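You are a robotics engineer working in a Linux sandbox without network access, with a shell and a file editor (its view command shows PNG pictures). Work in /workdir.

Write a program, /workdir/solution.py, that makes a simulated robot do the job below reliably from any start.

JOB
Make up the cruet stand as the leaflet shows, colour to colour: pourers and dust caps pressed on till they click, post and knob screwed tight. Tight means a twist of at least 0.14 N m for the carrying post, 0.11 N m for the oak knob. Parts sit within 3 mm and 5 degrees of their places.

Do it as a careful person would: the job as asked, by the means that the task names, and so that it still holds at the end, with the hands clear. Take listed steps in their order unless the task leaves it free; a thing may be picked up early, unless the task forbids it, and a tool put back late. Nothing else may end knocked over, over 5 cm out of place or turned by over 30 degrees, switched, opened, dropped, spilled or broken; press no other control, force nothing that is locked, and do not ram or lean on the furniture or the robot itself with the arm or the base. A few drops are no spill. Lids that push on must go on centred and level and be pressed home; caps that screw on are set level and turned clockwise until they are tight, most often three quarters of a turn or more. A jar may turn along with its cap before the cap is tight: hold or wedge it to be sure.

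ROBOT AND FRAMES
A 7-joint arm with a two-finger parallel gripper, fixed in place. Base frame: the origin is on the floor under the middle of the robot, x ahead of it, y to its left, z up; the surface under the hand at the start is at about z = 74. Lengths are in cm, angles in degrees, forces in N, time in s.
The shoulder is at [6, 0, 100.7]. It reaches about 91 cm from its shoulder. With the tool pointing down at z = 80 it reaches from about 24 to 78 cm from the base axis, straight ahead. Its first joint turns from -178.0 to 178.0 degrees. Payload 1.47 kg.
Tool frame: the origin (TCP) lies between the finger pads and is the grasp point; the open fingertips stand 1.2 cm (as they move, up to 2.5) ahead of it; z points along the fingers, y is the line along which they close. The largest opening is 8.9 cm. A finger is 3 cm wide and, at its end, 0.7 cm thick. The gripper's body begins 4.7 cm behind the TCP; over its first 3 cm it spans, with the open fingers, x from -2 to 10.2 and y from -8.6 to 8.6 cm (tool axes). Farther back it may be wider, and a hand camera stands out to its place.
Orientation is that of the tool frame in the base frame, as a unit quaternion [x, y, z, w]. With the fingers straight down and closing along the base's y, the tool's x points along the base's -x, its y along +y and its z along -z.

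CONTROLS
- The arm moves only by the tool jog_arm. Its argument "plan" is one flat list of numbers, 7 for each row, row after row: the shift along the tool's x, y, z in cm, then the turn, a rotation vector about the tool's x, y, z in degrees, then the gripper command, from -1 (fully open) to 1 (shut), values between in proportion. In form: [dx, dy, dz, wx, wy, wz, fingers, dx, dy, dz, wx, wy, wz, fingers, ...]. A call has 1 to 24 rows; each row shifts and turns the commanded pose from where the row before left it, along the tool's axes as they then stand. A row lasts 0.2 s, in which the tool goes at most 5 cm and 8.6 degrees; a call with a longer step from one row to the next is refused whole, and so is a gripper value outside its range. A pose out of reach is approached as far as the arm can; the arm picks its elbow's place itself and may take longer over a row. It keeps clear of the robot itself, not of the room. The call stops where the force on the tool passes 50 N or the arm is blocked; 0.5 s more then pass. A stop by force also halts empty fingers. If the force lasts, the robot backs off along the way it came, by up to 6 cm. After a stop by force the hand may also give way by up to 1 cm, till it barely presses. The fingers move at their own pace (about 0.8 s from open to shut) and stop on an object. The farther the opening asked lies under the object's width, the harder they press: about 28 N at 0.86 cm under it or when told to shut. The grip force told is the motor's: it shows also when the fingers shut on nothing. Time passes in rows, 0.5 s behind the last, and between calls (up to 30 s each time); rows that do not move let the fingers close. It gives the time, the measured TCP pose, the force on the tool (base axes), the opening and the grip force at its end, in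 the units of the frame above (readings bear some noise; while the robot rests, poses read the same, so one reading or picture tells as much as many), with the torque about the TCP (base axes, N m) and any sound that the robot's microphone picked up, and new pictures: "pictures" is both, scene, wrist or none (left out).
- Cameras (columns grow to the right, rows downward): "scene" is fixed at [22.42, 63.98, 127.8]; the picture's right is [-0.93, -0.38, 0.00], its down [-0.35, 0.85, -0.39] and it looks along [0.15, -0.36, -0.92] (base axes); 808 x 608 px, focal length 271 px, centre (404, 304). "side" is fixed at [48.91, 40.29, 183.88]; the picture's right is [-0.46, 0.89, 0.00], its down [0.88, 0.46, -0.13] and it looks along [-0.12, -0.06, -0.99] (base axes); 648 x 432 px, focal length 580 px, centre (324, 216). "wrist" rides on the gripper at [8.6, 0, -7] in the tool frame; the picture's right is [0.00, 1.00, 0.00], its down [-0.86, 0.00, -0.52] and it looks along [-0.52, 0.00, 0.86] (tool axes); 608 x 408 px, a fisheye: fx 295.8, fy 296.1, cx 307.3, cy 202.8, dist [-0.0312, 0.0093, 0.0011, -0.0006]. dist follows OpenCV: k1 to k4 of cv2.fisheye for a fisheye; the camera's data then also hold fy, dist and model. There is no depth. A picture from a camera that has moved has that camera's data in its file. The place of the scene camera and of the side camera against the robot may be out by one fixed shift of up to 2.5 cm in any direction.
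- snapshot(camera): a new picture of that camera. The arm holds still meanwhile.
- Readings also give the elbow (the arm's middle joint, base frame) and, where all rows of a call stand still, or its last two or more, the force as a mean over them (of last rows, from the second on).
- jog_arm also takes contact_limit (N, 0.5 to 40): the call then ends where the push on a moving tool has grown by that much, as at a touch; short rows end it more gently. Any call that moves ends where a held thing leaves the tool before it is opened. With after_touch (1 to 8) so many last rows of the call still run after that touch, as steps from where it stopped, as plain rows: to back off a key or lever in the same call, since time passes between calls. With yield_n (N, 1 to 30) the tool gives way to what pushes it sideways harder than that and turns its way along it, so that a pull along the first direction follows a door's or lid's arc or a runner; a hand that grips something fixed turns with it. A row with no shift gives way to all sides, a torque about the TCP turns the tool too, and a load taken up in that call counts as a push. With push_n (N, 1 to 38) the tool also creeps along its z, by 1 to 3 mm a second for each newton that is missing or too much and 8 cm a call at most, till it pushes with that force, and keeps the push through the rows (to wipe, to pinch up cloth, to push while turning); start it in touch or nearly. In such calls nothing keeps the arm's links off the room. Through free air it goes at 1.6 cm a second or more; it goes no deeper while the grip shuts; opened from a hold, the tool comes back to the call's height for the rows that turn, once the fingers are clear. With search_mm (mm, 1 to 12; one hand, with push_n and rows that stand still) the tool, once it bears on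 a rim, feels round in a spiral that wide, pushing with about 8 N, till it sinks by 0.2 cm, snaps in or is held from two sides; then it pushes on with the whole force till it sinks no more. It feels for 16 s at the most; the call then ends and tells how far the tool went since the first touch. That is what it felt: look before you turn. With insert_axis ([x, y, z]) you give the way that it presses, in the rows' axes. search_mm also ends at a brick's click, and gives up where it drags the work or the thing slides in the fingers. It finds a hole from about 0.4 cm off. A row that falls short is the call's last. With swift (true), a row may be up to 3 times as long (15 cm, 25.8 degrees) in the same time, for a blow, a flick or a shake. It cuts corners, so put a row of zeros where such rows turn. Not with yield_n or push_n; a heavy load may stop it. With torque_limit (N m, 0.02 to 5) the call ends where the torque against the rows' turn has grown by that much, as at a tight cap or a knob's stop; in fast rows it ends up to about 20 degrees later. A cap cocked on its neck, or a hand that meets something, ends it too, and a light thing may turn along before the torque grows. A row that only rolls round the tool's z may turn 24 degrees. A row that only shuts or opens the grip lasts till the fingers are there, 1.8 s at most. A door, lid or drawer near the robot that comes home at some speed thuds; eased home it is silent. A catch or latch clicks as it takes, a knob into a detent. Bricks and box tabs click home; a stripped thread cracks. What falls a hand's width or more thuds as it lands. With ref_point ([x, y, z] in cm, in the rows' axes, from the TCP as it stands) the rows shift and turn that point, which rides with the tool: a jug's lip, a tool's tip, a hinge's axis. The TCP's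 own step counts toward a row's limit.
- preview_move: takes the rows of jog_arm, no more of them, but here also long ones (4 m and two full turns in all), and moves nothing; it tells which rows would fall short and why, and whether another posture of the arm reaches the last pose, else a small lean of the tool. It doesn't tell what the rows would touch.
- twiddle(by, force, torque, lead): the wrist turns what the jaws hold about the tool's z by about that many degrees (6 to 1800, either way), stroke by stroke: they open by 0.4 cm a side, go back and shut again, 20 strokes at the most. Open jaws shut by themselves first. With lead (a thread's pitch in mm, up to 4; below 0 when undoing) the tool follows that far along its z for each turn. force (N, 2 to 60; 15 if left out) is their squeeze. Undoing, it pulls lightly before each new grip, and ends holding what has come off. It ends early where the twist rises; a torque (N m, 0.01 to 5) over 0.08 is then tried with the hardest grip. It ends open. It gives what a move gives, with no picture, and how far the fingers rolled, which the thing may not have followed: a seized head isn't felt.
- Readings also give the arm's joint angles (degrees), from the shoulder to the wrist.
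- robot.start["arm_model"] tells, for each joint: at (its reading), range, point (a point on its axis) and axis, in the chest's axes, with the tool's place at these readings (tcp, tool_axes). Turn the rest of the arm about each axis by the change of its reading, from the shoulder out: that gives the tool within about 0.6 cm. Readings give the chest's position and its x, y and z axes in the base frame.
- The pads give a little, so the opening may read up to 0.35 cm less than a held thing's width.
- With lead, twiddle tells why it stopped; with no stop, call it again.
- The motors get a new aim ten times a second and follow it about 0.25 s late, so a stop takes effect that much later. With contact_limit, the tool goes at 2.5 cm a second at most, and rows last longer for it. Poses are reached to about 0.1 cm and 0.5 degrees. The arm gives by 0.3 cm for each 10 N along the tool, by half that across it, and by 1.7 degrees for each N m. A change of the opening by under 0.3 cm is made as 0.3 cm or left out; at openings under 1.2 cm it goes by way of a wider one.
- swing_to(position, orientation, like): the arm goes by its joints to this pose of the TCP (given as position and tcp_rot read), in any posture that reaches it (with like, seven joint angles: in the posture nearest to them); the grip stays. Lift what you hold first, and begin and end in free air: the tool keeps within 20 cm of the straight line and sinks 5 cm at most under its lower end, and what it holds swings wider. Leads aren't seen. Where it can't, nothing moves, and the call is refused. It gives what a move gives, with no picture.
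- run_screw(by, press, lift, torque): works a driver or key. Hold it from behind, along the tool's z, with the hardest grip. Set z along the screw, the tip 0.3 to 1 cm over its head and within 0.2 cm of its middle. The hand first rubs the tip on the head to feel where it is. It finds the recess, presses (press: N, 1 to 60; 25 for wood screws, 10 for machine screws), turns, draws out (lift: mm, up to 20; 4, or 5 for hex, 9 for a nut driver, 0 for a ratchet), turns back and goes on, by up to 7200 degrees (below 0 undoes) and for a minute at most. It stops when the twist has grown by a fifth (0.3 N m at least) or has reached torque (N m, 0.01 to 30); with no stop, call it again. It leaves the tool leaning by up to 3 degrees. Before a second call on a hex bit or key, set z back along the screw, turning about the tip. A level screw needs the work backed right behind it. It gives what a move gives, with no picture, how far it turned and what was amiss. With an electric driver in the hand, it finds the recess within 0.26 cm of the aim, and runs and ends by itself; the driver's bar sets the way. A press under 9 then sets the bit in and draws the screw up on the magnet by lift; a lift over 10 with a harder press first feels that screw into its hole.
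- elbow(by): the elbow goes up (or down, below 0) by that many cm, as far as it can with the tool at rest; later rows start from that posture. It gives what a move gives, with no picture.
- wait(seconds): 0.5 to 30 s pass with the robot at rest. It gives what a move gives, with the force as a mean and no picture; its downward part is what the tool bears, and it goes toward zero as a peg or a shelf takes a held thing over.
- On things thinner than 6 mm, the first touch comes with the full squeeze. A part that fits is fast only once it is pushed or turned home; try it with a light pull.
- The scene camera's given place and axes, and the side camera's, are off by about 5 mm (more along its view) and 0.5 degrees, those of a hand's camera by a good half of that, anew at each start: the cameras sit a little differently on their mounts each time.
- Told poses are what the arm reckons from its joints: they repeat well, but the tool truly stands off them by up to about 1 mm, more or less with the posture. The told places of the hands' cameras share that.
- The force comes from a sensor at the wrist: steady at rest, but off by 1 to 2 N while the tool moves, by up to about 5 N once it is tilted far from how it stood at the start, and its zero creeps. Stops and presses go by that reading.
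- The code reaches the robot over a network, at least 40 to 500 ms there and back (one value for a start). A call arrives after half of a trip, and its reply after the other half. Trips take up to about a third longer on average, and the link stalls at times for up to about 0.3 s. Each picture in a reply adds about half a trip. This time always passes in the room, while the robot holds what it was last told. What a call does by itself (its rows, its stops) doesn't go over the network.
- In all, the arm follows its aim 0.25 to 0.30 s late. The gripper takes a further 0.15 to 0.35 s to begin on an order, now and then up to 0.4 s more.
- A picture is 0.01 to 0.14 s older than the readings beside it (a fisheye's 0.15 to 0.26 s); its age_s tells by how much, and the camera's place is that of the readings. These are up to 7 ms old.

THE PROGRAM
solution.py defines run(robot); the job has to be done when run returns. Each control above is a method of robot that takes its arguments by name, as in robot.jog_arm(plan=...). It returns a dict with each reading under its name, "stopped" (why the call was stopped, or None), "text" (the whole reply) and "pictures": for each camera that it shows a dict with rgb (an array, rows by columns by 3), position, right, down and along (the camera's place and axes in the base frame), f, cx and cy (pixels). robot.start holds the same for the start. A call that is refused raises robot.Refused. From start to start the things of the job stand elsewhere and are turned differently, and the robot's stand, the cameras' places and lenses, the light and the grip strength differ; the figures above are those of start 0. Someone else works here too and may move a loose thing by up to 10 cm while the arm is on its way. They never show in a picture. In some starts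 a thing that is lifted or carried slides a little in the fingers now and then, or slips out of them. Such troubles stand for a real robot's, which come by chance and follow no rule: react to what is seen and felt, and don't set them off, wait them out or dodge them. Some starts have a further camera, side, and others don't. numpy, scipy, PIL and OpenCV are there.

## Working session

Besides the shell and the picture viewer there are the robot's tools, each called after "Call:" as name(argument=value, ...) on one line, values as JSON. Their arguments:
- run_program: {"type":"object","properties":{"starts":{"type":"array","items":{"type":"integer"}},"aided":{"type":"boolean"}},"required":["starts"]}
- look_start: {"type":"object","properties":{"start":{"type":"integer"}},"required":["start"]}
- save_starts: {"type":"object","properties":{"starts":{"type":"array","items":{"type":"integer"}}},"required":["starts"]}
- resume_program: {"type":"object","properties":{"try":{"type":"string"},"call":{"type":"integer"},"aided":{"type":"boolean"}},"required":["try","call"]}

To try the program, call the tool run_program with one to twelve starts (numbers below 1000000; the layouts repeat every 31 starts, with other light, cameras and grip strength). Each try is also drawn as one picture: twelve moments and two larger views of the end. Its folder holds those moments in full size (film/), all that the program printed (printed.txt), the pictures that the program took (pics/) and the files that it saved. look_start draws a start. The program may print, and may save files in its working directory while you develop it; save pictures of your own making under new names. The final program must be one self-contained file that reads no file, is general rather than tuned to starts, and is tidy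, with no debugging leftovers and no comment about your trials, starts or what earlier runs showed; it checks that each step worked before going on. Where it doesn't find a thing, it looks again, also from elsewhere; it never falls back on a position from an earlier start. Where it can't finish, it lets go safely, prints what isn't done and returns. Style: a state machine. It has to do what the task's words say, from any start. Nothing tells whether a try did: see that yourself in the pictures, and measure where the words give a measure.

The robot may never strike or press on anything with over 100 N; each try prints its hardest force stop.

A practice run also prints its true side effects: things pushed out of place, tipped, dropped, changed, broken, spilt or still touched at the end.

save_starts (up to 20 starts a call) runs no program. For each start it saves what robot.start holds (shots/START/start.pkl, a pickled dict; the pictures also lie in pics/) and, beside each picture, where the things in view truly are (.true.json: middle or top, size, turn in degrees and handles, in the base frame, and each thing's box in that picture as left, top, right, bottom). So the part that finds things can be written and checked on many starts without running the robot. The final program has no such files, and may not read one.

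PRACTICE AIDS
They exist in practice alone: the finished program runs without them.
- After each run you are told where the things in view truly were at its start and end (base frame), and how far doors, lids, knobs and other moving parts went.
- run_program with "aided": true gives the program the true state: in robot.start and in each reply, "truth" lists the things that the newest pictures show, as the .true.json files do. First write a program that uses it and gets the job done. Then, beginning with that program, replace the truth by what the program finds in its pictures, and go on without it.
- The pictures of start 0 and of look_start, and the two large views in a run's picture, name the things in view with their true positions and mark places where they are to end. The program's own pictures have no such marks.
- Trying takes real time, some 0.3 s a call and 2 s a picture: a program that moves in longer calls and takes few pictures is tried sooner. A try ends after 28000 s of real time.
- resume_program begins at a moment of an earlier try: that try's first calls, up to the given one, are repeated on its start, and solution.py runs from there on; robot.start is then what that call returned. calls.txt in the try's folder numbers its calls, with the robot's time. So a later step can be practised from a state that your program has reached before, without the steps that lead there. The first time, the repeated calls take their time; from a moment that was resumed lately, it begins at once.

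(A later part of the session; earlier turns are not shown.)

```bash
cd /workdir && cat src/e_table.py
```

```text
# ---------------------------------------------------------------- what is on the table

class Table:
    """Where the base, the rack, the leaflet and the parts are, as last seen."""

    def __init__(self):
        self.base = self.rack = self.leaflet = self.held = None
        self.sides = (0.0, 0.0)
        self.homes = []
        self.parts = [Part(POST), *(Part(kind, colour) for kind in (CRUET, COLLAR, POURER, CAP) for colour in COLOURS),
                      Part(KNOB)]

    def of(self, kind, colour=None):
        return next(p for p in self.parts if p.kind is kind and p.colour == colour)

    def waiting(self, *kinds):
        return [p for p in self.parts if p.kind in kinds and not p.fitted and p is not self.held]

    def due(self):
        """The kind of part that the leaflet asks for next, or None."""
        return next((p.kind for p in self.parts if not p.fitted), None)

    def column(self, part):
        """The part and all others that belong over the same spot of the base."""
        return [p for p in self.parts if p is part or (p.fitted and p.colour == part.colour)]

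    def place_for(self, part):
        well = turn(self.base[2] * UP) @ WELLS[part.colour] if part.colour else 0
        return at_height(self.base, part.kind.seat) + well

    def at_place(self, part):
        place = self.place_for(part)
        return gap(part.foot, place) < 1.5 and part.foot[2] > place[2] - 0.5

    def furniture(self, sunk=0.0):
        """The blocks of the base and the rack."""
        blocks = [block(self.base, 0, BASE_TOP - sunk, (8.7, 8.7), self.base[2])]
        if self.rack is not None:
            blocks.append(block(self.rack + 9.5 * heading(self.rack[2]), 0, 77.1 - sunk, (12.1, 2.8), self.rack[2]))
        return blocks

    def blocks(self, skip=(), sunk=0.0):
        return self.furniture(sunk) + [block for p in self.parts if p.foot is not None and p not in (self.held, *skip)
                                       for block in p.blocks()]

    def walls(self, points):
        """From each point to the leaflet or the wall behind it."""
        foot, angle = self.leaflet
        depth, aside = (points - foot) @ heading(angle), (points - foot) @ heading(angle + 90)
        before = ((points[..., 2] - TABLE) * LEAFLET_SLOPE - depth) / math.hypot(1, LEAFLET_SLOPE)
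        sheet = np.hypot(np.maximum(before, 0), np.maximum(abs(aside) - 21.5, 0))
        return np.minimum(sheet, 18 - depth)

    def bounds(self, points):
        """The same, with the two ends of the work place."""
        aside = (points - self.leaflet[0]) @ heading(self.leaflet[1] + 90)
        return np.min([self.walls(points), aside - self.sides[0], self.sides[1] - aside], 0)

    def space(self, width, load=(), skip=(), sunk=0.0):
        return Space(self.blocks(skip, sunk), self.bounds, width, load)

    def shows(self, view, point, skip=()):
        """Whether a point is within reach and no known thing hides it."""
        sight = point + np.arange(0, 25, 0.7)[:, None] * unit(view.origin - point)
        return (20 < gap(point, SHOULDER) < 92 and self.walls(sight[:6]).min() > 0
                and distance(self.blocks(skip), sight).min() > 0)

    def free_spots(self):
        """Clear spots, best first. They lie between places where parts stood, and so on the table."""
        spots = np.array([a + share * (b - a) for a, b in itertools.combinations(self.homes, 2)
                          for share in (0.25, 0.5, 0.75)])
        clear = np.minimum(distance(self.blocks(), spots), self.bounds(spots))
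        inwards = spots @ heading(self.leaflet[1])
        score = (np.minimum(clear, 12) + np.minimum(inwards - inwards.min(), 12)
                 - 0.3 * abs(np.linalg.norm((spots - SHOULDER)[:, :2], axis=1) - 52))
        chosen = []
        for i in np.argsort(-score):
            if clear[i] > 4 and azimuth(spots[i]) < MAST_AZIMUTH and all(gap(spots[i], s) > 6 for s in chosen):
                chosen.append(spots[i])
        return chosen

    def move_base(self, base):
        """Takes the base's new place and, if it has really moved, that of all that stands on it."""
        moved = gap(base, self.base) > 0.4 or abs(wrap(base[2] - self.base[2])) > 3
        for part in self.parts:
            if part.fitted and moved:
                arm = part.foot - at_height(self.base, 0)
                part.foot = at_height(base, 0) + turn((base[2] - self.base[2]) * UP) @ arm
        self.base = base

    def see_base(self, view):
        """Checks the base's place in a picture; tells whether it was seen."""
        for attempt in range(2):
            guess = spot_base(view) if attempt else self.base
            if guess is not None:
                base, found = settle(lambda p: rings(view, p), guess, [0.5, 0.5, 2], (7, 4, 2) if attempt else (4, 2, 2))
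                if np.sort(found)[-3:].mean() > 0.3:
                    self.move_base(base)
                    return True
        return False

    def see_rack(self, views):
        """Finds the rack, and so the post, by the row of pourers; tells whether it was seen."""
        inside = [p for p in self.waiting(POURER, POST) if p.racked]
        pourers = [p for p in inside if p.kind is POURER]

        def slotted(part, rack):
            return part.at(at_height(rack + RACK[part.colour] * heading(rack[2]), part.kind.rest))

        def fit(guess):
            rack, found = settle(lambda r: [slotted(p, r).item(view) for p in pourers for view in views],
                                 guess, [0.4, 0.4, 2], (4, 2))
            return np.sort(found.reshape(len(pourers), -1))[:, -2:].mean(), rack

        score, rack = fit(self.rack) if self.rack is not None and pourers else (0, None)
        for view in views if score < POURER.likeness else ():
            row = [(RACK[p.colour], seen.foot) for p in pourers
                   for seen, found in spot(p, view, lambda point, _: self.shows(view, point, inside)) if found > 0.25]
            for (a, first), (b, second) in itertools.product(row, row):
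                if (b > a or len(pourers) == 1) and abs(gap(first, second) - (b - a)) < 0.6:
                    yaw = bearing(second - first) if b > a else self.rack[2]
                    score, rack = max((score, rack), fit(at_height(first - a * heading(yaw), yaw)), key=lambda f: f[0])
            if score > 1.3 * POURER.likeness:
                break
        if score >= POURER.likeness:
            self.rack = rack
            for part in inside:
                part.adopt(slotted(part, rack))
        return score >= POURER.likeness

    def see_part(self, part, views, near=None):
        """Searches the pictures for a loose part, anywhere or near a point; tells whether it was seen."""
        sightings = []

        def plausible(point, floor):
            return ((near is None or gap(point, near) < 14) and self.shows(view, point, [part])
                    and (floor == TABLE or distance(self.furniture(), at_height(point, TABLE)) == 0)
                    and (part.astray or all(gap(point, seen.foot) > 0.8 for seen, _ in sightings)))

        for view in views:
            for guess, found in spot(part, view, plausible):
                if found > 0.8 * part.kind.likeness:
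                    seen, _ = locate(guess, views, 0.3, float(guess.raised))
                    sightings.append((seen, agreement(seen, views)))
        sightings = [(seen, score - 0.01 * max(gap(seen.foot, self.base) - 25, 0)) for seen, score in sightings
                     if score > part.kind.likeness]
        if sightings:
            part.adopt(max(sightings, key=lambda sighting: sighting[1])[0])
        return bool(sightings)

    def see_astray(self, part, views, near=None):
        """The same, for a part that may have fallen."""
        known, part.astray = part.astray, True
        seen = bool(part.shape) and self.see_part(part, views, near)
        part.astray = known or seen
        return seen

    def confirm(self, part, views):
        """Fits a part where it is thought to be; tells whether the pictures show it there."""
        rack_seen = part.racked and self.see_rack(views)
        if not part.shape:
            return rack_seen
        seen, found = locate(part, views, 0.2 if part.racked else 0.4)
        if found.max() > part.kind.likeness:
            part.adopt(seen)
        return found.max() > part.kind.likeness

    def identify(self, views):
        """Finds the parts whose places aren't known, the large ones first."""
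        for kind in (CRUET, POURER, POST, KNOB, COLLAR, CAP):
            for part in self.waiting(kind):
                if part.foot is None and part.racked:
                    self.see_rack(views)
                elif part.foot is None and part.shape:
                    self.see_part(part, views)

    def fence(self, margin):
        """Widens the work place to this margin beyond the outermost parts."""
        foot, angle = self.leaflet
        aside = (np.array([SHOULDER] + [p.foot for p in self.parts if p.foot is not None]) - foot) @ heading(angle + 90)
        self.sides = (min(self.sides[0], aside.min() - margin), max(self.sides[1], aside.max() + margin))

    def update(self, view):
        """Follows the parts that stand on the table in a new picture."""
        unseen = []
        for part in self.waiting(CRUET, KNOB, COLLAR, CAP):
            if part.foot is not None and not part.astray:
                seen, found = locate(part, [view])
                if found[0] <= part.kind.likeness:
                    unseen.append(part)
                elif np.linalg.norm(seen.foot - view.origin) < 30 or gap(seen.foot, part.foot) > 0.5:
                    part.adopt(seen)
        for part in unseen:
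            self.see_part(part, [view], part.foot)
```

```bash
cd /workdir && cat src/f_arm.py src/g_grip.py
```

```text
# ---------------------------------------------------------------- the arm

class Arm:
    """Moves the hand through poses and keeps the latest readings."""

    def __init__(self, robot):
        self.robot = robot
        self.fingers = -1.0
        self.fix = np.zeros(6)
        self.heard = ""
        self.elbow_right = False
        self.take(robot.start)

    def take(self, reply):
        self.reply = reply
        self.position = np.array(reply["position"], float)
        self.axes = Rotation.from_quat(reply["tcp_rot"]).as_matrix()
        self.width, self.push = reply["width"], reply["ft_force"][2]
        self.joints = np.array(reply["joint angles"], float)
        self.heard += str(reply.get("heard") or "")
        self.fell_short = "out of reach" in reply["text"]
        twist = azimuth(self.position) - bearing(self.axes[:, 1]) - 90
        pitch = math.degrees(math.asin(self.axes[2, 0]))
        self.pose = pose_at(self.position, self.joints[6] + wrap(twist - self.joints[6]), pitch)
        return reply

    def jog(self, rows, pictures="none", **options):
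        """Runs rows of six numbers; tells whether they ran to their end."""
        for begin in range(0, len(rows), 24):
            plan = [float(v) for row in rows[begin:begin + 24] for v in (*row, self.fingers)]
            shown = pictures if begin + 24 >= len(rows) else "none"
            if self.take(self.robot.jog_arm(plan=plan, pictures=shown, **options))["stopped"] or self.fell_short:
                return False
        return True

    def follow(self, corners, step=4.0, rest=0, **options):
        """Goes straight from corner to corner, then rests for some rows."""
        rows, pose, place, axes = [], self.pose, self.position, self.axes
        for corner in corners:
            if np.allclose(corner, pose):
                continue
            rows += [np.zeros(6)] * bool(rows)
            for pose in between(pose, corner, step):
                spin = Rotation.from_matrix(axes.T @ tool_axes(pose)).as_rotvec(degrees=True)
                count = math.ceil(np.linalg.norm(spin) / 8.5 + 1e-9)
                for _ in range(count):
                    rows.append([*(pose[:3] - place) @ axes / count, *spin / count])
                    axes = axes @ turn(spin / count)
                place = pose[:3]
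        return self.jog(rows + [np.zeros(6)] * rest, **options)

    def rise(self, by):
        self.follow([raised(self.pose, by)], 1.2)

    def tug(self, by, free):
        """Rises a little. If the pull grows well beyond the free reading, it comes back and tells so."""
        start = self.position
        for step in (0.35, by - 0.35):
            self.jog([[*step / 2 * UP @ self.axes, 0, 0, 0]] * 2 + [np.zeros(6)])
            if self.push < free - 5:
                self.jog([[*(start - self.position) @ self.axes, 0, 0, 0], np.zeros(6)])
                return True
        return False

    def trim(self, pose, tip=np.zeros(3), within=0.05):
        """Corrects the pose until a point that rides with the tool is in its place."""
        for _ in range(3):
            miss = pose[:3] + tool_axes(pose) @ tip - self.position - self.axes @ tip
            if np.linalg.norm(miss[:2]) < within and abs(miss[2]) < 2 * within:
                break
            self.jog([[*miss @ self.axes, 0, 0, 0], np.zeros(6)])

    def set_fingers(self, width, now=True):
        self.fingers = float(np.clip(1 - 2 * width / OPEN, -1, 1))
        if now:
            self.jog([np.zeros(6)])

    def bear_down(self, most):
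        """Presses straight down in small steps, up to a force; tells whether something clicked."""
        start = self.position
        for _ in range(14):
            if "snap" in self.heard or self.push > most or self.position[2] < start[2] - 0.6:
                break
            step = at_height(start - self.position, -0.2)
            self.jog([[*step @ self.axes / 2, 0, 0, 0]] * 2 + [np.zeros(6)])
        return "snap" in self.heard

    def ease(self):
        """Backs off until the hand no longer presses down."""
        start = self.position
        for _ in range(4):
            if self.push < 4 or self.position[2] > start[2] + 0.1:
                break
            self.jog([[*at_height(start - self.position, 0.035 * self.push) @ self.axes, 0, 0, 0], np.zeros(6)])

    def look(self):
        """The picture that came with the last move, or a new one."""
        pictures = self.reply.pop("pictures", None) or {}
        if "wrist" not in pictures:
            pictures = self.robot.snapshot(camera="wrist")["pictures"]
        return View(pictures["wrist"], self.fix)

    def swing_elbow(self, right=False):
        """Brings the elbow upright, or out to the right; the hand must be in free air."""
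        like = np.array([azimuth(self.position), self.joints[1], 0, self.joints[3], 0, self.joints[5], self.pose[3]])
        if right:
            like[1] = 45
            like += (-45, 0, 80, 0, -45, 0, 10)
        self.elbow_right = right
        try:
            self.take(self.robot.swing_to(position=self.reply["position"], orientation=self.reply["tcp_rot"],
                                          like=like.tolist()))
        except self.robot.Refused:
            self.take(self.robot.elbow(by=15))


# ---------------------------------------------------------------- ways to hold a part

TWISTS = np.arange(-130.0, 131.0, 10.0)
PITCHES = (0, 4, 8, 12, 16, 20, 25, 30, 35, 40)
ODD_PITCHES = (-30, -25, -20, -10, 0, 10, 20, 35, 50, 60)     # from end to end of what the table allows
SLACK = 1.8            # by how much the fingers open wider than a part
DETOUR = 16            # the cost of setting a part down to take it again


@dataclass
class Grip:
    """How a part lies in the hand."""

    kind: Kind
    waist: np.ndarray      # in the tool's frame
    pitch: float           # of the hand when the part is upright
    tilt: float = 0        # of the part towards the camera's side, as it was taken
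    width: float = 0
    sure: bool = True

    @classmethod
    def planned(cls, kind, pitch=0, tilt=0):
        """The grip at this pitch, with the part's waist in the middle of the pads."""
        depth = min(kind.width / 2 - 0.15, 1.2) if tilt % 180 else kind.waist - kind.hold
        s, c = abs(math.sin(math.radians(pitch))), math.cos(math.radians(pitch))
        chord = min(depth / max(s, 1e-6), 3)
        waist = [math.copysign(1.5 - chord / 2, -pitch), 0, FINGERTIP - (depth - chord / 2 * s) / c]
        return cls(kind, np.array(waist), pitch + tilt, tilt, kind.width)

    @property
    def up(self):
        return turn([0, -self.pitch, 0]) @ -UP

    @property
    def foot(self):
        return self.waist - self.kind.waist * self.up

    @property
    def balls(self):
        """Balls in the tool's frame that cover the part, even if it has slid down."""
        return [(*self.foot + (height - slide) * self.up, radius)
                for height, radius in self.kind.balls for slide in ((0,) if self.sure else (0, 2, 4))]

    @property
    def stances(self):
        """The tilts at which the part can be set down from this grip, best first."""
        tilts = [side * tilt for tilt in self.kind.tilts for side in (1, -1)] if self.sure else []
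        tilts = [t for t in tilts if ODD_PITCHES[0] - 2 < self.pitch - t < ODD_PITCHES[-1] + 2]
        return [*dict.fromkeys(tilts + [self.tilt])]

    def poses(self, waist, twists, tilt=0):
        """The hand's poses with the part's waist at this point."""
        poses = np.array([pose_at(waist, twist, self.pitch - tilt) for twist in twists])
        for _ in range(3):
            poses[:, :3] = waist - tool_axes(poses) @ self.waist
        return poses

    def pose(self, foot, twist):
        """The hand's pose with the part upright on this point."""
        return self.poses(foot + self.kind.waist * UP, [twist])[0]


@dataclass
class Pick:
    """A plan to take a part."""

    cost: float
    grip: Grip
    twist: float
    opening: float

    def pose(self, part):
        return self.grip.poses(part.waist, [self.twist], self.grip.tilt)[0]


def drawn_back(poses, kind):
    """The poses with the fingers drawn back from over a part."""
    back = np.zeros_like(poses)
    back[..., :3] = max(6.0, kind.length - kind.hold + 2.6) * tool_axes(poses)[..., 2]
    return poses - back


def over_table(poses):
    """How high the fingertips' lower corners are over the table."""
    axes = tool_axes(poses)
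    return poses[..., 2] + FINGERTIP * axes[..., 2, 2] - 1.5 * abs(axes[..., 2, 0]) - TABLE


class Planner:
    """Chooses grips and twists that leave the arm room."""

    def __init__(self, table):
        self.table = table
        self.barred = np.zeros((0, 5))

    def bar(self, pose):
        """Keeps later plans away from a pose that the arm didn't get to."""
        self.barred = np.vstack([self.barred, pose])

    def best(self, space, poses, kind, lift, liked=0.0, bonus=0.0):
        """The cost and the pose, among these, with the most room to come, to go and to lift a part."""
        back = drawn_back(poses, kind)
        rooms = bonus + np.min([space.room(p) for p in (poses, (poses + back) / 2, back, raised(poses, lift))], 0)
        barred = np.all(abs(poses[:, None] - self.barred) < (15, 15, 15, 15, 6), 2).any(1)
        costs = 3 / np.clip(rooms, 0.1, 2.5) + (abs(poses[:, 3] - liked) + abs(poses[:, 3])) / 250
        costs[(rooms < MARGIN) | barred | (abs(poses[:, 3]) > TWISTS.max())] = np.inf
        return costs.min(), poses[costs.argmin()]

    def fit(self, part, grip, liked=0.0):
        """The cost and the twist to put a part in its place."""
        kind = part.kind
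        if not (grip.sure and LEAST_PITCH < grip.pitch < MOST_PITCH):
            return np.inf, liked
        space = self.table.space(kind.width + SLACK, skip=self.table.column(part))
        poses = grip.poses(self.table.place_for(part) + kind.waist * UP, TWISTS)
        cost, pose = self.best(space, poses, kind, kind.entry - kind.seat + 2.0, liked)
        return cost, pose[3]

    def pick(self, part):
        """The best way to take a part, if possible such that it can go straight on.

        Where there is too little room, the fingers open less and may brush against small loose parts.
        """
        table, kind = self.table, part.kind
        skip = table.column(part) if table.at_place(part) else [part]
        small = [p for p in table.waiting(COLLAR, POURER, CAP, KNOB) if not p.racked]
        for slack, ignored, bonus in ((SLACK, [], 0.0), (0.8, small, 0.5)):
            space = table.space(kind.width + slack, skip=skip + ignored, sunk=0.8 * part.raised)
            pitches, picks = ODD_PITCHES if part.tilt else PITCHES + ODD_PITCHES[:4] * (bonus > 0), []
            for pitch, tilt in itertools.product(pitches, {part.tilt, -part.tilt}):
                grip = Grip.planned(kind, pitch, tilt)
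                twists = [wrap(azimuth(part.waist) - part.yaw + 180 * (tilt < 0))] if part.lies else TWISTS
                onward, liked = self.fit(part, grip)
                cost, pose = self.best(space, grip.poses(part.waist, twists, tilt), kind, part.lift, liked, bonus)
                cost += min(onward, DETOUR + abs(grip.stances[0]) / 5) + abs(pitch) / 8
                picks.append(Pick(cost, grip, pose[3], kind.width + slack))
            best = min(picks, key=lambda pick: pick.cost)
            if best.cost < np.inf:
                break
        return best

    def parking(self, part, grip):
        """Where to set a part down so that it is best taken again: the hand's pose and the part as it will rest."""
        kind, options = part.kind, []
        space = self.table.space(kind.width + SLACK)
        for tilt, spot in itertools.product(grip.stances, self.table.free_spots()[:6]):
            waist = spot + (kind.foot_height(tilt) + kind.waist * math.cos(math.radians(tilt))) * UP
            poses = grip.poses(waist, TWISTS, tilt)
            poses[:, 2] += np.maximum(0.1 - over_table(poses), 0)
            for some in np.array_split(poses, 9 if tilt % 180 else 1):
                cost, pose = self.best(space, some, kind, 5.0)
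                if cost < np.inf:
                    yaw = azimuth(pose) - pose[3] + 180 * (tilt < 0)
                    rest = part.at(waist - kind.waist * tipped(abs(tilt), yaw)[:, 2], abs(tilt), yaw)
                    options.append((self.pick(rest).cost, pose, rest))
            if any(cost < DETOUR for cost, _, _ in options):
                break
        if not options:
            raise Trouble(f"no room to set down {part}")
        return min(options, key=lambda option: option[0])[1:]

    def dragging(self, part):
        """How to draw a boxed-in part aside with the shut fingers: the hand's pose, and the shift.

        The fingers bear on the part's top, or behind a pourer's flange.
        """
        table, options = self.table, []
        top = at_height(part.waist, max(block[3] for block in part.blocks()))
        space, others = table.space(0, skip=[part]), table.blocks(skip=[part])
        poses = np.vstack([Grip(part.kind, np.array([-1.5 * np.sign(pitch), 0, FINGERTIP]), pitch).poses(top, TWISTS)
                           for pitch in (0, 15, -15, 30, -30)])
        angles = (0, 20, -20, 180, 160, 200) if part.lies else range(0, 360, 30)
        for angle, length in itertools.product(angles, (3, 6, 10)):
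            steps = np.outer(np.linspace(0, length, 6), heading(part.yaw + angle))
            clear = np.minimum(distance(others, part.waist + steps), table.walls(part.waist + steps))
            starts = shifted(poses, -2.0 * (part.kind is POURER) * unit(steps[-1]))
            rooms = np.min([space.room(shifted(starts, step)) for step in steps], 0)
            if clear.min() > min(clear[0], 3) - 0.2 and rooms.max() > 0:
                cost = min(self.pick(part.at(part.foot + 0.8 * steps[-1], part.tilt, part.yaw)).cost, 60)
                scores = np.minimum(rooms, 1) * (1 - abs(starts[:, 4]) / 100 - abs(starts[:, 3]) / 1000)
                options.append((cost + length / 2 - min(clear[-1], 4), starts[scores.argmax()], steps[-1]))
        if not options:
            raise Trouble(f"no room to take {part}")
        return min(options, key=lambda option: option[0])[1:]

    def pushing(self, part, top, liked):
        """The pose with the shut fingers on a point, or None."""
        poses = np.array([pose_at(top + FINGERTIP * UP, twist) for twist in TWISTS])
        cost, pose = self.best(self.table.space(0, skip=self.table.column(part)), poses, part.kind, 3.0, liked)
        return pose if cost < np.inf else None
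```

```bash
cd /workdir && cat src/h_job.py
```

```text
# ---------------------------------------------------------------- the job

HOPS = sorted((0.14 * np.array([i + j % 2 / 2, 0.87 * j]) for i in range(-4, 5) for j in range(-2, 3)),
              key=lambda hop: math.hypot(hop[0] / 1.4, hop[1]))[:21]


class Job:
    """The state machine. Each state is a method that returns the next one."""

    def __init__(self, robot):
        self.robot, self.arm, self.table = robot, Arm(robot), Table()
        self.planner = Planner(self.table)
        self.part = self.pick = self.grip = self.twist = self.target = None
        self.offsets = {}
        self.tries = Counter()

    def run(self):
        state = self.survey
        while state:
            try:
                state = state()
            except Slipped:
                state = self.slipped
            except (Trouble, self.robot.Refused) as trouble:
                if isinstance(trouble, Stuck) and len(self.planner.barred) < 20:
                    state = {self.take: self.approach, self.insert: self.carry}.get(state, state)
                else:
                    print(f"Stopping: {trouble}")
                    state = None if state == self.finish else self.finish
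        for part in self.table.parts:
            if not part.fitted:
                print(f"Not done: {part}")

    def count(self, what, limit):
        """Counts another go at something with the present part."""
        self.tries[self.part, what] += 1
        if self.tries[self.part, what] > limit:
            raise Trouble(f"{self.part}: too many goes to {what}")
        return self.tries[self.part, what]

    # ---- moving

    def space(self):
        if self.table.held:
            return self.table.space(self.grip.width, self.grip.balls)
        return self.table.space(max(self.arm.width, (1 - self.arm.fingers) * OPEN / 2))

    def move(self, goal, **options):
        """Goes to a pose by a clear way, low if it carries something; tells whether it got there."""
        arm, held = self.arm, self.table.held
        ways = (self.space().way(arm.pose, goal, 0.1 if held else 0.0, margin) for margin in (2.0, 1.0, 0.5))
        way = next(filter(None, ways), None)
        arrived = way is not None and arm.follow(way, 3.0 if held else 4.5, rest=2, **options)
        self.feel()
        if way is not None and arm.reply["stopped"]:
            arm.rise(5)
        return arrived

    def set_elbow(self, right=False):
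        """Changes the arm's posture, high above the table."""
        point = at_height(SHOULDER + 56 * heading(min(azimuth(self.arm.pose), 92)), 108)
        if not self.move(pose_at(point, *self.arm.pose[3:]) if self.table.held else pose_at(point)):
            self.arm.rise(max(106 - self.arm.position[2], 0))
        self.arm.swing_elbow(right)
        self.feel()

    def face(self, point):
        """Brings the elbow to where it belongs for work at a point."""
        right = azimuth(point) > MAST_AZIMUTH
        if right != self.arm.elbow_right or (not right and abs(self.arm.joints[2]) > 35):
            self.set_elbow(right)

    def travel(self, goal, **options):
        """Goes to a pose, in another posture if the present one doesn't reach it."""
        for go in range(3):
            if self.move(goal, **options):
                return
            if go == 2 or not self.arm.fell_short:
                break
            self.set_elbow(azimuth(goal) > 75 and not self.arm.elbow_right)
        self.planner.bar(goal)
        raise Stuck("the arm doesn't get to where it has to go")

    # ---- looking

    def look_from(self, pose):
        self.travel(pose, pictures="wrist")
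        return self.arm.look()

    def vantage(self, pose, point, margin=MARGIN):
        """This pose, or one higher or further back, from which the camera sees a point at a slant."""
        back = -heading(azimuth(pose) - pose[3])
        poses = np.array([pose_at(pose[:3] + shift * back + up * UP, *pose[3:])
                          for up in (0, 4, 8, 12, 17, 22) for shift in range(0, 17, 2)])
        sight = point - poses[:, :3] - tool_axes(poses) @ CAMERA
        x, _, z = np.einsum("ni,nij->jn", sight, tool_axes(poses))
        good = (np.hypot(*sight.T[:2]) > 5.5) & (-z < x) & (x < 0.05 * z) & (self.space().room(poses) > margin)
        return poses[good.argmax()]

    def look_at(self, point, twists=(-120, -40, 40, 120)):
        """Pictures of a point from several sides, each taken when it is asked for. A held cruet stays upright."""
        pitches = [self.grip.pitch] if self.table.held and self.part.kind is CRUET else [0, 30]
        for twist in twists:
            over = point + 11 * UP - 2 * heading(azimuth(point) - twist)
            poses = np.array([self.vantage(pose_at(over, twist, pitch), point, 2.5) for pitch in pitches])
            for pose in poses[self.space().room(poses) > 2.5][:1]:
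                if self.move(pose, pictures="wrist"):
                    yield self.arm.look()

    def look_round(self, middle, shift=0):
        """Pictures of the whole work place, from above all that stands there."""
        views = []
        self.arm.set_fingers(OPEN, now=False)
        for angle, radius, pitch in ((0, 46, 35), (32, 46, 35), (28, 35, 15), (-8, 35, 15), (-42, 35, 15), (-32, 46, 35)):
            angle += middle + shift
            beyond = max(angle - MAST_AZIMUTH, 0)
            point = SHOULDER + (radius + shift / 3) * heading(angle - beyond)
            self.arm.follow([pose_at(at_height(point, 108), -1.5 * beyond, pitch)], 4.5, rest=2, pictures="wrist")
            if self.arm.reply["stopped"]:
                raise Trouble(f"the arm was stopped: {self.arm.reply['stopped']}")
            views.append(self.arm.look())
        return [views[i] for i in (0, 1, 5, 2, 3, 4)]

    def see_held(self, view):
        """Whether the part lies in the fingers as it was taken. Its middle also shows where the camera sits."""
        arm, kind = self.arm, self.part.kind
        if not kind.shape or (kind.shape.painted and gap(view.origin, self.held_foot()) < 7):
            return True
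        tilt, yaw = self.grip.pitch - arm.pose[4], bearing(arm.axes[:, 1]) + 90

        def scene(p):
            waist = arm.position + arm.axes @ (self.grip.waist + p[:3])
            return [self.part.at(waist - kind.waist * tipped(tilt + p[3], yaw)[:, 2], tilt + p[3], yaw).item(view)]

        change, (found,) = settle(scene, np.zeros(4), [0.4, 0.1, 0.6, 6], (10, 6, 3, 2))
        if found > 0.45:
            arm.fix = arm.fix - [0.6 * change[1], 0, 0, 0, 0, 0]
            view.correct(arm.fix)
        return found > 0.2 * kind.likeness

    def aim(self, view):
        """Where the part's foot has to go, by the base and what already stands in its well."""
        target = self.table.place_for(self.part)
        below = [p for p in self.table.column(self.part) if p.fitted]
        if not below:
            return target
        guide = below[-1] if below[-1].kind is POURER else below[0]
        if guide.kind is not POST:
            seen, found = locate(guide, [view], 0.2)
            if found[0] > 0.7 * guide.kind.likeness:
                guide.adopt(seen)
        return at_height(guide.foot, target[2])

    def sits(self, views):
        """Whether the pictures show a cruet or a collar down in its place."""
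        part = self.part
        seen, found = locate(part, views, 0.3, 0.5)
        return found.max() > 0.6 * part.kind.likeness and abs(seen.foot - part.foot).max() < 0.45

    # ---- holding

    def held_foot(self):
        return self.arm.position + self.arm.axes @ self.grip.foot

    def feel(self):
        """Makes sure that what the hand holds is still there."""
        left = "left the tool" in str(self.arm.reply.get("stopped"))
        if self.table.held and (left or abs(self.arm.width - self.grip.width) > 0.28):
            raise Slipped

    def let_go(self, slack=SLACK):
        """Opens the fingers and draws back for a look."""
        kind = self.part.kind
        self.arm.ease()
        self.arm.set_fingers(max(kind.width + slack, self.arm.width))
        self.table.held = None
        self.arm.follow([drawn_back(self.arm.pose, kind)], 2.0, rest=2, pictures="wrist")
        return self.arm.look()

    def set_down(self):
        """Lowers the part until it touches, and lets go."""
        self.arm.follow([raised(self.arm.pose, 0.05 - over_table(self.arm.pose))], 0.25, contact_limit=3)
        self.let_go()

    # ---- states

    def survey(self):
        """Finds the base, the leaflet and the parts, and how the camera sits on the hand."""
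        arm, table = self.arm, self.table
        guesses = [spot_base(View(picture)) for picture in self.robot.start["pictures"].values()]
        middles = [azimuth(guess) for guess in guesses if guess is not None][:1]
        arm.follow([pose_at(at_height(SHOULDER + 38 * heading(azimuth(arm.pose)), 112), arm.pose[3])])
        for middle in middles + [azimuth(arm.pose) + 40, 90]:
            arm.follow([pose_at(at_height(SHOULDER + 52 * heading(min(middle, 92)), 110))], 4.5)
            arm.swing_elbow()
            views = self.look_round(middle)
            guesses = [guess for guess in map(spot_base, views) if guess is not None]
            if guesses and abs(azimuth(guesses[0]) - middle) > 20:
                views = self.look_round(azimuth(guesses[0]))
            if guesses:
                break
        else:
            raise Trouble("the base wasn't found")
        table.base, arm.fix, _ = calibrate(views, guesses[0])
        table.leaflet = spot_leaflet(views[:3], table.base)
        table.identify(views)
        table.fence(12.5)
        views += self.look_at(at_height(table.base, BASE_TOP))
        table.base, arm.fix, _ = calibrate(views, table.base)
        for view in views:
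            view.correct(arm.fix)
        for part in table.parts:
            part.foot = None
        table.identify(views)
        table.fence(12.5)
        table.homes = [at_height(place, TABLE) for place in (table.base, *(p.foot for p in table.parts)) if place is not None]
        return self.choose

    def search(self):
        """Looks over the whole work place for the part, from other places each time."""
        part, table = self.part, self.table
        go = self.count("find it", 7)
        self.set_elbow()
        views = self.look_round(azimuth(table.base), (0, 12, -9, 6, -4, 9, -12)[go - 1])
        for view in views:
            table.update(view)
        table.identify(views)
        if part.foot is None and not part.astray and go > 1:
            table.see_astray(part, views)
        table.fence(8)
        return self.inspect if part.astray and part.foot is not None else self.choose

    def inspect(self):
        """Looks from several sides at where the part should be, to see where and how it rests."""
        part, table = self.part, self.table
        self.count("see how it rests", 12)
        expected, placed = replace(part), table.at_place(part)
        self.face(part.waist)
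        self.arm.set_fingers(OPEN, now=False)
        views = list(self.look_at(part.waist))
        if views and placed and part.kind in (CRUET, COLLAR) and self.sits(views):
            part.fitted = True
            return self.choose
        undisturbed = views and not (placed or part.astray) and table.confirm(part, views)
        seen = undisturbed or table.see_astray(part, views, part.waist)
        if seen and (gap(part.waist, expected.waist) > 0.8 or part.kind is not table.due()):
            return self.choose
        if seen or placed or (part.astray and not part.shape):
            self.pick = self.planner.pick(part)
            return self.take
        part.foot = None
        return self.search

    def choose(self):
        """Takes up the next step of the leaflet, beginning with the part that is easiest to get at."""
        due = self.table.due()
        if due is None:
            return self.finish
        for self.part in self.table.parts:
            if self.part.foot is None and (self.part.kind is due or self.tries[self.part, "find it"] < 2):
                return self.search
        self.part = min(self.table.waiting(due), key=lambda part: self.planner.pick(part).cost)
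        return self.approach

    def approach(self):
        """Goes over the part and sees that it is still there."""
        part, table = self.part, self.table
        self.count("reach it", 14)
        expected, self.pick = replace(part), self.planner.pick(part)
        if self.pick.cost == np.inf:
            return self.drag
        self.face(part.waist)
        self.arm.set_fingers(self.pick.opening, now=False)
        pose = drawn_back(self.pick.pose(part), part.kind)
        view = self.look_from(self.vantage(pose, part.foot + 6 * UP) if part.kind is CRUET else pose)
        table.update(view)
        table.fence(8)
        if not table.confirm(part, [view]):
            return self.inspect
        self.pick.twist -= part.lies * wrap(part.yaw - expected.yaw)
        return self.approach if gap(part.waist, expected.waist) > 0.8 else self.take

    def take(self):
        """Grips the part and lifts it clear."""
        arm, part, pick = self.arm, self.part, self.pick
        if pick.cost == np.inf:
            return self.drag
        pose = pick.pose(part)
        back = drawn_back(pose, part.kind)
        arm.set_fingers(pick.opening, now=False)
        if np.any(abs(arm.pose - back) > (1.2, 1.2, 1.2, 12, 3)):
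            self.travel(back)
        if arm.follow([back, pose], 2.0, contact_limit=5) or arm.pose[2] < pose[2] + 0.4:
            arm.trim(pose, within=0.07)
            arm.set_fingers(0)
        if abs(arm.width - pick.grip.width) > 0.3:
            self.let_go(pick.opening - part.kind.width)
            self.count("grip it", 8)
            if self.table.at_place(part):
                part.foot, part.astray = at_height(part.foot, TABLE), True
            part.astray = not part.racked
            return self.inspect
        self.grip = replace(pick.grip, waist=(part.waist - arm.position) @ arm.axes * [1, 0, 1],
                            pitch=arm.pose[4] + pick.grip.tilt, width=arm.width)
        self.table.held, self.twist = part, pick.twist
        if part.kind.torque and self.table.at_place(part) and arm.tug(0.7, arm.push):
            return self.screw
        arm.rise(part.lift)
        self.feel()
        return self.carry

    def drag(self):
        """Draws a part that is boxed in to where the fingers get round it."""
        arm, part = self.arm, self.part
        self.count("get at it", 5)
        pose, shift = self.planner.dragging(part)
        arm.set_fingers(0, now=False)
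        self.travel(raised(pose, 2.0))
        arm.trim(raised(pose, 2.0))
        if not arm.follow([raised(pose, -over_table(pose) - 0.2)], 0.15, contact_limit=2.5):
            arm.follow([], rest=4, push_n=4)
            arm.follow([shifted(arm.pose, shift)], 0.5, push_n=4)
            part.foot, part.astray = part.foot + shift, True
        arm.rise(2)
        return self.inspect

    def carry(self):
        """Brings the part over its place, and looks at both."""
        part, table = self.part, self.table
        self.count("bring it", 14)
        cost, self.twist = self.planner.fit(part, self.grip, self.twist)
        if cost == np.inf:
            return self.park
        place = table.place_for(part)
        well = at_height(place, BASE_TOP)
        views = self.look_at(well, (self.twist, -120, -40, 40, 120))
        if abs(self.grip.pitch) < 18:
            over = self.grip.pose(at_height(place, part.kind.entry + 2), self.twist)
            views = itertools.chain([self.look_from(over)], views)
        for view in views:
            if not self.see_held(view):
                self.grip.sure = False
                return self.park
            table.update(view)
            if table.see_base(view):
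                break
        else:
            raise Trouble("the base wasn't found")
        if gap(table.place_for(part), place) > 0.8:
            return self.carry
        self.target = self.aim(view)
        return self.insert

    def insert(self):
        """Lowers the part into its place; if it stands on a rim, tries again a little to the side."""
        arm, part, kind = self.arm, self.part, self.part.kind
        over = self.grip.pose(at_height(self.target, kind.entry + 2), self.twist)
        if np.any(abs(arm.pose - over) > (1.2, 1.2, 1.2, 5, 3)):
            self.travel(over)
        across = np.array([unit(arm.axes[:, 0] * [1, 1, 0]), arm.axes[:, 1]])
        habit, rim, free = (kind.name, round(self.grip.pitch / 30)), kind.entry, arm.push
        for hop in HOPS:
            offset = self.offsets.get(habit, 0) + hop
            above = self.grip.pose(at_height(self.target + offset @ across, rim + 0.3), self.twist)
            if arm.follow([above], 1.0, rest=1, contact_limit=4):
                arm.trim(above, self.grip.foot)
            arm.heard = ""
            steps = [0.07] * 10 + [(kind.entry - kind.seat + 0.2) / 14] * 14
            touched = not arm.jog([[*-step * UP @ arm.axes, 0, 0, 0] for step in steps], contact_limit=2.5)
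            self.feel()
            if not touched:
                break
            reached = self.held_foot()[2]
            rim = max(rim, reached)
            if reached < rim - 0.4 * (kind.entry - kind.seat) or arm.tug(rim + 0.35 - reached, free):
                self.offsets[habit] = offset - 0.3 * hop
                part.adopt(part.at(self.target))
                part.astray = False
                return self.screw if kind.torque else self.press if kind.clicks else self.check
        arm.rise(over[2] - arm.pose[2])
        return self.carry if self.count("get it in", 5) % 2 else self.park

    def press(self):
        """Pushes the part home as it is held."""
        return self.check if self.arm.bear_down(0.8 * self.arm.reply["gripper_force"]) else self.push

    def push(self):
        """Pushes the part home with the shut fingers on its top."""
        arm, kind = self.arm, self.part.kind
        if self.table.held:
            self.let_go()
        top = self.planner.pushing(self.part, at_height(self.target, kind.seat + kind.length), arm.pose[3])
        if top is None:
            return self.inspect
        arm.set_fingers(0, now=False)
        self.travel(raised(top, 3.0))
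        arm.trim(raised(top, 3.0))
        arm.follow([raised(top, -0.5)], 0.3, contact_limit=4)
        if arm.bear_down(32) or (arm.push > 32 and abs(arm.position[2] - top[2]) < 0.5):
            return self.check
        self.let_go()
        return self.inspect

    def screw(self):
        """Takes the part squarely and turns it until it is tight."""
        arm, kind = self.arm, self.part.kind
        arm.ease()
        arm.set_fingers(kind.width + 1.0)
        self.table.held = None
        pose = Grip.planned(kind).pose(at_height(self.part.foot, kind.seat + kind.turns * kind.lead / 10), arm.pose[3])
        arm.follow([pose], 1.0, rest=1)
        arm.trim(pose)
        rolled = 0
        for _ in range(4):
            reply = arm.take(self.robot.twiddle(by=1200, force=15, torque=kind.torque, lead=kind.lead))
            rolled += reply["fingers rolled"]
            if "torque asked for" in reply["text"]:
                if rolled > 0.6 * 360 * kind.turns:
                    self.target = at_height(arm.position, kind.seat)
                    return self.check
                # Tight so soon, it is cocked on its thread.
                arm.take(self.robot.twiddle(by=-rolled - 360, force=30, lead=-kind.lead))
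                break
        self.count("screw it tight", 3)
        self.let_go()
        return self.inspect

    def check(self):
        """Lets go and sees that the part sits in its place, unless a click or the twist has told so."""
        part = self.part
        view = self.let_go()
        part.foot = at_height(self.target, part.kind.seat)
        part.fitted = part.kind not in (CRUET, COLLAR) or self.sits([view])
        if not part.fitted:
            return self.inspect
        self.table.update(view)
        return self.choose

    def park(self):
        """Sets the part down on a clear spot, to take it again with a better grip."""
        part = self.part
        self.count("set it down", 8)
        pose, rest = self.planner.parking(part, self.grip)
        self.travel(raised(pose, 1.5 if self.grip.sure else 5.0))
        self.set_down()
        part.adopt(rest)
        part.astray = True
        return self.inspect

    def slipped(self):
        """Finds out whether the part has only moved in the fingers or has left them."""
        arm, part = self.arm, self.part
        self.count("keep hold of it", 8)
        arm.jog([np.zeros(6)] * 3)
        if arm.width > 0.4:
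            self.grip.sure, self.grip.width = False, arm.width
            arm.rise(3)
            return self.park
        self.table.held = None
        place = self.table.place_for(part)
        part.adopt(part.at(place if gap(self.held_foot(), place) < 1.5 else at_height(self.held_foot(), TABLE)))
        part.astray = not self.table.at_place(part)
        arm.set_fingers(part.kind.width + SLACK)
        arm.rise(5)
        return self.inspect

    def finish(self):
        """Sets down what the hand holds and takes it clear of everything."""
        arm = self.arm
        if self.table.held:
            with suppress(Slipped, Trouble):
                self.move(raised(self.planner.parking(self.part, self.grip)[0], 5.0))
            self.set_down()
        home = pose_at(at_height(SHOULDER + 38 * heading(azimuth(arm.pose)), 112), arm.pose[3])
        if self.table.leaflet is None or not self.move(home):
            arm.rise(max(home[2] - arm.position[2], 0))


def run(robot):
    Job(robot).run()
```

```bash
cd /workdir && cat dev.py dbg.py tmp/x1.py s.sh p ed.py resume.py hook_slip.py tmp/opt.py
```

```text
import glob,os
from tools import *
for f in sorted(glob.glob('/workdir/src/[a-z]_*.py')): exec(compile(open(f).read(),f,'exec'))
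def wrist(run): return sorted(n[:-4] for n in os.listdir(f'/workdir/runs/{run}/pics') if n.endswith('wrist.png'))
def crop(items,k=4,pad=14,size=300,reach=3,tintmap=False):
    view=items[0][0]
    E=[find_edges(*it,reach) for it in items]
    Q=[view.project(e[0]@it[4].T+it[3]) for e,it in zip(E,items)]
    A=np.vstack(Q); c=(A.max(0)+A.min(0))/2; h=(A.max(0)-A.min(0)).max()/2+pad; k=size/2/h
    M=np.array([[k,0,size/2-k*c[0]],[0,k,size/2-k*c[1]]])
    src=np.clip(view.rgb*200,0,255).astype(np.uint8) if not tintmap else np.dstack([np.clip(view.tint(items[0][2])*255,0,255).astype(np.uint8)]*3)
    im=cv2.warpAffine(src,M,(size,size),flags=cv2.INTER_CUBIC)
    for e,q in zip(E,Q):
        for p in q: cv2.circle(im,tuple(np.round(p*k+M[:,2]).astype(int)),1,(255,0,255),-1)
        for p in e[2][e[3]]: cv2.circle(im,tuple(np.round(p*k+M[:,2]).astype(int)),1,(0,255,255),-1)
    return im
def runs(*pre): return sorted((os.path.basename(d) for p in pre for d in glob.glob(f'/workdir/runs/{p}_*')),key=lambda r:int(r.split('start')[1]))
def num(r): return int(r.split('start')[1])
def tr(r):
    f=f'/workdir/runs/{r}/truth.json'
    L=truth(num(r)%31)+(json.load(open(f)) if os.path.exists(f) else []); out=[]
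    for t in L:
        if not any(t['name']==o['name'] and np.abs(np.subtract(t['centre'],o['centre'])).max()<0.3 for o in out): out.append(t)
    return out
def tbase(T):
    b=[t for t in T if 'base' in t['name']][0]; return np.array([*b['centre'][:2],b['yaw']])
np.set_printoptions(suppress=True,linewidth=200)
FIX=pickle.load(open('/workdir/fixes.pkl','rb'))
def views(r): return [View(pic(r,n),FIX[r]) for n in wrist(r) if n[:3]!='000']
CR={'olive oil cruet':'green','rice vinegar cruet':'blue','wine vinegar cruet':'red','sunflower oil cruet':'yellow'}
FIX.update({'003_start0':FIX['008_start0'],'007_start2':FIX['009_start2'],'007_start7':FIX['008_start7']})
def states(r): return pickle.load(open(f'/workdir/runs/{r}/states.pkl','rb'))
def state(r,t):
    S=[s for s in states(r) if s['time']<=t+0.06][-1]; tb=Table(); vars(tb).update(S['table'])
    for p,d in zip(tb.parts,S['parts']): vars(p).update(d)
    tb.held=None if S['held'] is None else tb.parts[S['held']]
    return S,tb
def timed(r):
    """(time, picture name) for the wrist pictures, by matching their order with the log of pictures"""
    return pickle.load(open(f'/workdir/runs/{r}/looks.pkl','rb'))
def near_pic(r,point,k=0,lo=0):
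    L=[]
    for n in wrist(r):
        c=json.load(open(f'/workdir/runs/{r}/pics/{n}.json')); ax=np.array([c['right'],c['down'],c['along']])
        tcp=np.array(c['position'])-8.6*(-0.86*ax[1]-0.52*ax[2])+7*(-0.52*ax[1]+0.86*ax[2])
        if int(n[:3])>=lo and np.linalg.norm(tcp-point)<2.5: L.append(n)
    return L


import pickle as _pk
np.set_printoptions(suppress=True,linewidth=200,precision=2)
_L=open('log.txt','w')
def _P(*x): _L.write(' '.join(str(v) for v in x)+'\n'); _L.flush()
_CR={'green':'olive','blue':'rice','red':'wine','yellow':'sunflower'}
_KINDS={k.name:k for k in (POST,CRUET,COLLAR,POURER,CAP,KNOB)}
def _truth(job,p,near,up=UP):
    T=job.arm.reply.get('truth') or []
    key={'post':'carrying post','cruet':f"{_CR.get(p.colour)}",'collar':'collar','pourer':f'{p.colour} pourer','cap':f'{p.colour} dust cap','knob':'oak knob'}[p.kind.name]
    L=[t for t in T if key in t['name']]
    if not L or near is None: return ''
    c=near+p.kind.length/2*up
    t=min(L,key=lambda t:np.linalg.norm(t['centre']-c))
    d=np.array(t['centre'])-c; tilt=np.degrees(np.arccos(np.clip(up[2],-1,1)))
    return f"err {d} tilt {t['tilt']}"+(' !!' if abs(d).max()>0.3 or abs(t['tilt']-tilt)>3 else '')
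_S=[]
def _dump(job,n):
    t=job.table; P=t.parts; ix=lambda p: None if p is None else P.index(p)
    plain=lambda d:{k:v for k,v in d.items() if isinstance(v,(int,float,str,bool,tuple,np.ndarray,np.floating,np.bool_,type(None)))}
    g=lambda x: x and dict(plain(vars(x)),kind=x.kind.name)
    _S.append(dict(time=job.arm.reply['time'],next=n.__name__ if n else None,table=dict(plain(vars(t)),homes=list(t.homes)),held=ix(t.held),part=ix(job.part),
        parts=[plain(vars(p)) for p in P],job=dict(plain(vars(job)),offsets=dict(job.offsets)),grip=g(job.grip),pick=job.pick and dict(plain(vars(job.pick)),grip=g(job.pick.grip)),
        barred=job.planner.barred,arm=dict(elbow_right=job.arm.elbow_right,fix=job.arm.fix,fingers=job.arm.fingers,heard=job.arm.heard),
        tries={(ix(k[0]),k[1]):v for k,v in job.tries.items()}))
    _pk.dump(_S,open('states.pkl','wb'))
def _load(self,S):
    t=self.table; P=t.parts; ob=lambda i: None if i is None else P[i]
    g=lambda d: d and Grip(**dict(d,kind=_KINDS[d['kind']]))
    vars(t).update(S['table']); vars(self).update(S['job']); vars(self.arm).update(S['arm'])
    for p,d in zip(P,S['parts']): vars(p).update(d)
    t.held=ob(S['held']); self.part=ob(S['part']); self.grip=g(S['grip']); self.planner.barred=S['barred']
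    self.pick=S['pick'] and Pick(**dict(S['pick'],grip=g(S['pick']['grip'])))
    self.tries=Counter({(ob(k[0]),k[1]):v for k,v in S['tries'].items()})
    return getattr(self,S['next'])
_NOTE=[]; _LAST=[None]
_settle=settle
def settle(*a,**k):
    _LAST[0]=_settle(*a,**k); return _LAST[0]
def _spy(name,show):
    f=getattr(Job,name)
    def g(self,*a,**k):
        _LAST[0]=None; r=f(self,*a,**k)
        if _LAST[0]: _NOTE.append(f"<{name} {show(self,_LAST[0][0])} {_LAST[0][1]}{'' if r else ' !!'}>")
        return r
    setattr(Job,name,g)
_spy('see_held',lambda j,v:v); _spy('sits',lambda j,v:v[:3]-j.part.waist)
def _wrap(name):
    f=getattr(Job,name)
    def g(self):
        import time as _t
        t0=_t.process_time()
        try: n=f(self)
        except BaseException as e:
            _dump(self,self.slipped if isinstance(e,Slipped) else getattr(self,name)); _P(f"t{self.arm.reply['time']:.1f}",name,self.part,'EXC !!',repr(e),self.arm.pose,self.arm.reply['ft_force'],self.arm.width,*_NOTE); _NOTE.clear(); raise
        a=self.arm; p=self.part; x=''
        if name=='survey': x=f'fix {a.fix} base {self.table.base} missing {[str(q) for q in self.table.parts if q.foot is None]}'
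        if name=='approach': x=f'pitch {self.pick.grip.pitch-self.pick.grip.tilt} twist {self.pick.twist:.0f} cost {self.pick.cost:.1f} '
        if name in('approach','inspect','search','park','slipped') and p.foot is not None and not self.table.held: x+=f'foot {p.foot} '+(f'T{p.tilt} Y{wrap(p.yaw):.0f} ' if p.tilt else '')+_truth(self,p,p.foot,p.up)
        if name in('take','carry','insert','press','slipped') and self.table.held: x=f'w {a.width} g {a.reply["gripper_force"]} F {a.reply["ft_force"]} foot {self.held_foot()} '+_truth(self,p,self.held_foot(),a.axes@self.grip.up)
        if name=='carry' and n.__name__=='insert': x+=f' aim {(self.target-self.table.place_for(p))[:2]} tw {self.twist} P {self.grip.pitch:.0f}'
        if name=='push': x+=f' F {a.reply["ft_force"]} z {a.position[2]}'
        if name=='check': x=_truth(self,p,self.table.place_for(p))
        if name!='choose' or n.__name__!='approach': _P(f"t{a.reply['time']:.1f} {name}>{n.__name__ if n else None} {p} q3 {a.joints[2]:.0f} n{_N[0]} cpu{_t.process_time()-t0:.0f}",x,*_NOTE); _NOTE.clear()
        _N[0]=0
        _dump(self,n)
        return n
    g.__name__=name; setattr(Job,name,g)
_names=list(vars(Job))
for _n in _names[_names.index('survey'):]:
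    if callable(getattr(Job,_n)) and _n[0]!='_': _wrap(_n)
_N=[0,0]
_take=Arm.take
def _t(self,reply):
    _N[0]+=1
    s=str(reply.get('stopped') or '')
    if 'force on the tool changed' in s: _NOTE.append(f"<touch z{reply['position'][2]}>")
    elif s: _NOTE.append(f"<{'' if 'torque asked' in s else '!! '}{s[:110]} {reply['position']} {reply['ft_force']}>")
    if 'out of reach' in reply['text']: _NOTE.append('<!! short '+reply['text'].split('out of reach')[1][36:120].split('\n')[0]+'>')
    if _N[1]==0: _pk.dump({k:v for k,v in reply.items() if k in('position','tcp_rot')},open('start.pkl','wb')); _N[1]=1
    if reply.get('fingers rolled') is not None: _NOTE.append(f"<rolled {reply['fingers rolled']} z{reply['position'][2]}>")
    if reply.get('heard'): _NOTE.append(f"<{reply['heard']}{'' if reply['heard']=='snap' else ' !!'} F{reply['ft_force'][2]} z{reply['position'][2]}>")
    return _take(self,reply)
Arm.take=_t
from dev import *
import time
from multiprocessing import Pool
def one(r):
    S=states(r)[0]; S,tb=state(r,S['time']); fix=S['arm']['fix']
    W=[n for n in wrist(r) if n[:3]!='000']
    # survey pictures: until the first approach
    ncalls=[l.split() for l in open(f'/workdir/runs/{r}/calls.txt') if l[0].isdigit()]
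    V=[]; 
    for n in W[:16]:
        v=View(pic(r,n),fix); V.append(v)
        if len(V)>=10: break
    old=[None if p.foot is None else p.foot.copy() for p in tb.parts]
    for p in tb.parts: p.foot=None
    t0=time.process_time(); tb.identify(V); dt=time.process_time()-t0
    new=[p.foot for p in tb.parts]; out=[]
    for p,o in zip(tb.parts,old):
        same=[q.foot for q in tb.parts if q.kind is p.kind and q.foot is not None] if p.kind is COLLAR else [p.foot]
        if o is None or p.foot is None or min(gap(o,f) for f in same)>0.4: out.append((str(p),o,p.foot))
    return r,round(dt,1),out
with Pool(8) as P:
    for x in P.imap(one,runs('027','037')): print(x)
#!/bin/bash
python sm.py "$@" | sed -E 's/ +/ /g; s/w [0-9.]+ g [0-9.]+ F \[[^]]*\] //; s/<touch z([0-9.]+)>/\1/g' | grep -v 'finish>None'
#!/bin/bash
cd /workdir; PYTHONPATH=/workdir:$PYTHONPATH python "$@"
def sub(f,a,b):
    f='/workdir/src/'+f; s=open(f).read(); assert s.count(a)==1,(f,a,s.count(a)); open(f,'w').write(s.replace(a,b))
def part(f,a,b,new):
    f='/workdir/src/'+f; s=open(f).read(); i=s.index(a); j=s.index(b,i) if b else len(s); open(f,'w').write(s[:i]+new+s[j:])
"""resume.py TRY TIME [state] [extra.py] : builds solution.py that carries on from the state saved at that time"""
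import sys,pickle,base64,subprocess
r,t=sys.argv[1],float(sys.argv[2])
S=[s for s in pickle.load(open(f'runs/{r}/states.pkl','rb')) if abs(s['time']-t)<0.06][0]
if len(sys.argv)>3 and sys.argv[3]!='-': S['next']=sys.argv[3]
call=[l.split()[0] for l in open(f'runs/{r}/calls.txt') if l[0].isdigit() and abs(float(l.split()[1])-t)<0.06][-1]
subprocess.run(['./build.sh',' '.join(['dbg.py']+sys.argv[4:])])
open('solution.py','a').write(f'''
def _survey(self):
    import base64
    return _load(self,_pk.loads(base64.b64decode({base64.b64encode(pickle.dumps(S))!r})))
Job.survey=_survey
''')
print('call',call,'next',S['next'])

# test only: parts are let go at a random row of their way; slides are imitated by a wrong belief
_rng=[None]; _plan={}; _JOB=[None]
_carry=Job.carry
def _c(self):
    p=self.part; _JOB[0]=self
    if _rng[0] is None: _rng[0]=np.random.default_rng(int(abs(self.table.base[0])*10)+_SEED)
    if p not in _plan:
        r=_rng[0]; _plan[p]=r.uniform(0.05,1.15) if r.random()<_DROP.get(p.kind.name,0) else None
        if _plan[p] is None and r.random()<_SLIDE.get(p.kind.name,0):
            d=r.uniform(0.4,1.0); self.grip.waist=self.grip.waist+d*self.grip.up; _P('t0 FAKE-SLIDE',p,round(d,2))
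    n=_carry(self)
    if _plan[p] is not None and n.__name__=='insert':
        self.arm.follow([raised(self.arm.pose,-1.2)],1.0); _let(self.arm,[]); self.feel()
    return n
_c.__name__='carry'; Job.carry=_c
_jog=Arm.jog
def _let(arm,rows):
    job=_JOB[0]; p=job.part; _plan[p]=None
    _P('t0 FORCED-SLIP',p,job.held_foot(),'place',job.table.place_for(p))
    arm.set_fingers(arm.width+0.8,now=False); _jog(arm,[np.array(r)*0.3 for r in rows[:2]]+[np.zeros(6)]*3)
    arm.rise(3 if p.kind in(POST,CRUET,POURER) else 1); arm.set_fingers(0)
    if arm.width<0.4: raise Slipped
def _j(self,rows,pictures='none',**o):
    job=_JOB[0]
    if job and job.table.held and _plan.get(job.part) is not None and _plan[job.part]<1 and len(rows)>5:
        k=max(1,int(_plan[job.part]*(len(rows)-2))); _jog(self,list(rows[:k])+[np.zeros(6)]); _let(self,rows[k:]); raise Slipped
    return _jog(self,rows,pictures,**o)
Arm.jog=_j

_SEED=7
_DROP={'collar':0.2,'pourer':0.25,'cap':0.25,'knob':0.5,'cruet':0.15}
_SLIDE={'collar':0.1,'pourer':0.15,'cap':0.15,'knob':0.3,'cruet':0.15,'post':0.3}
```

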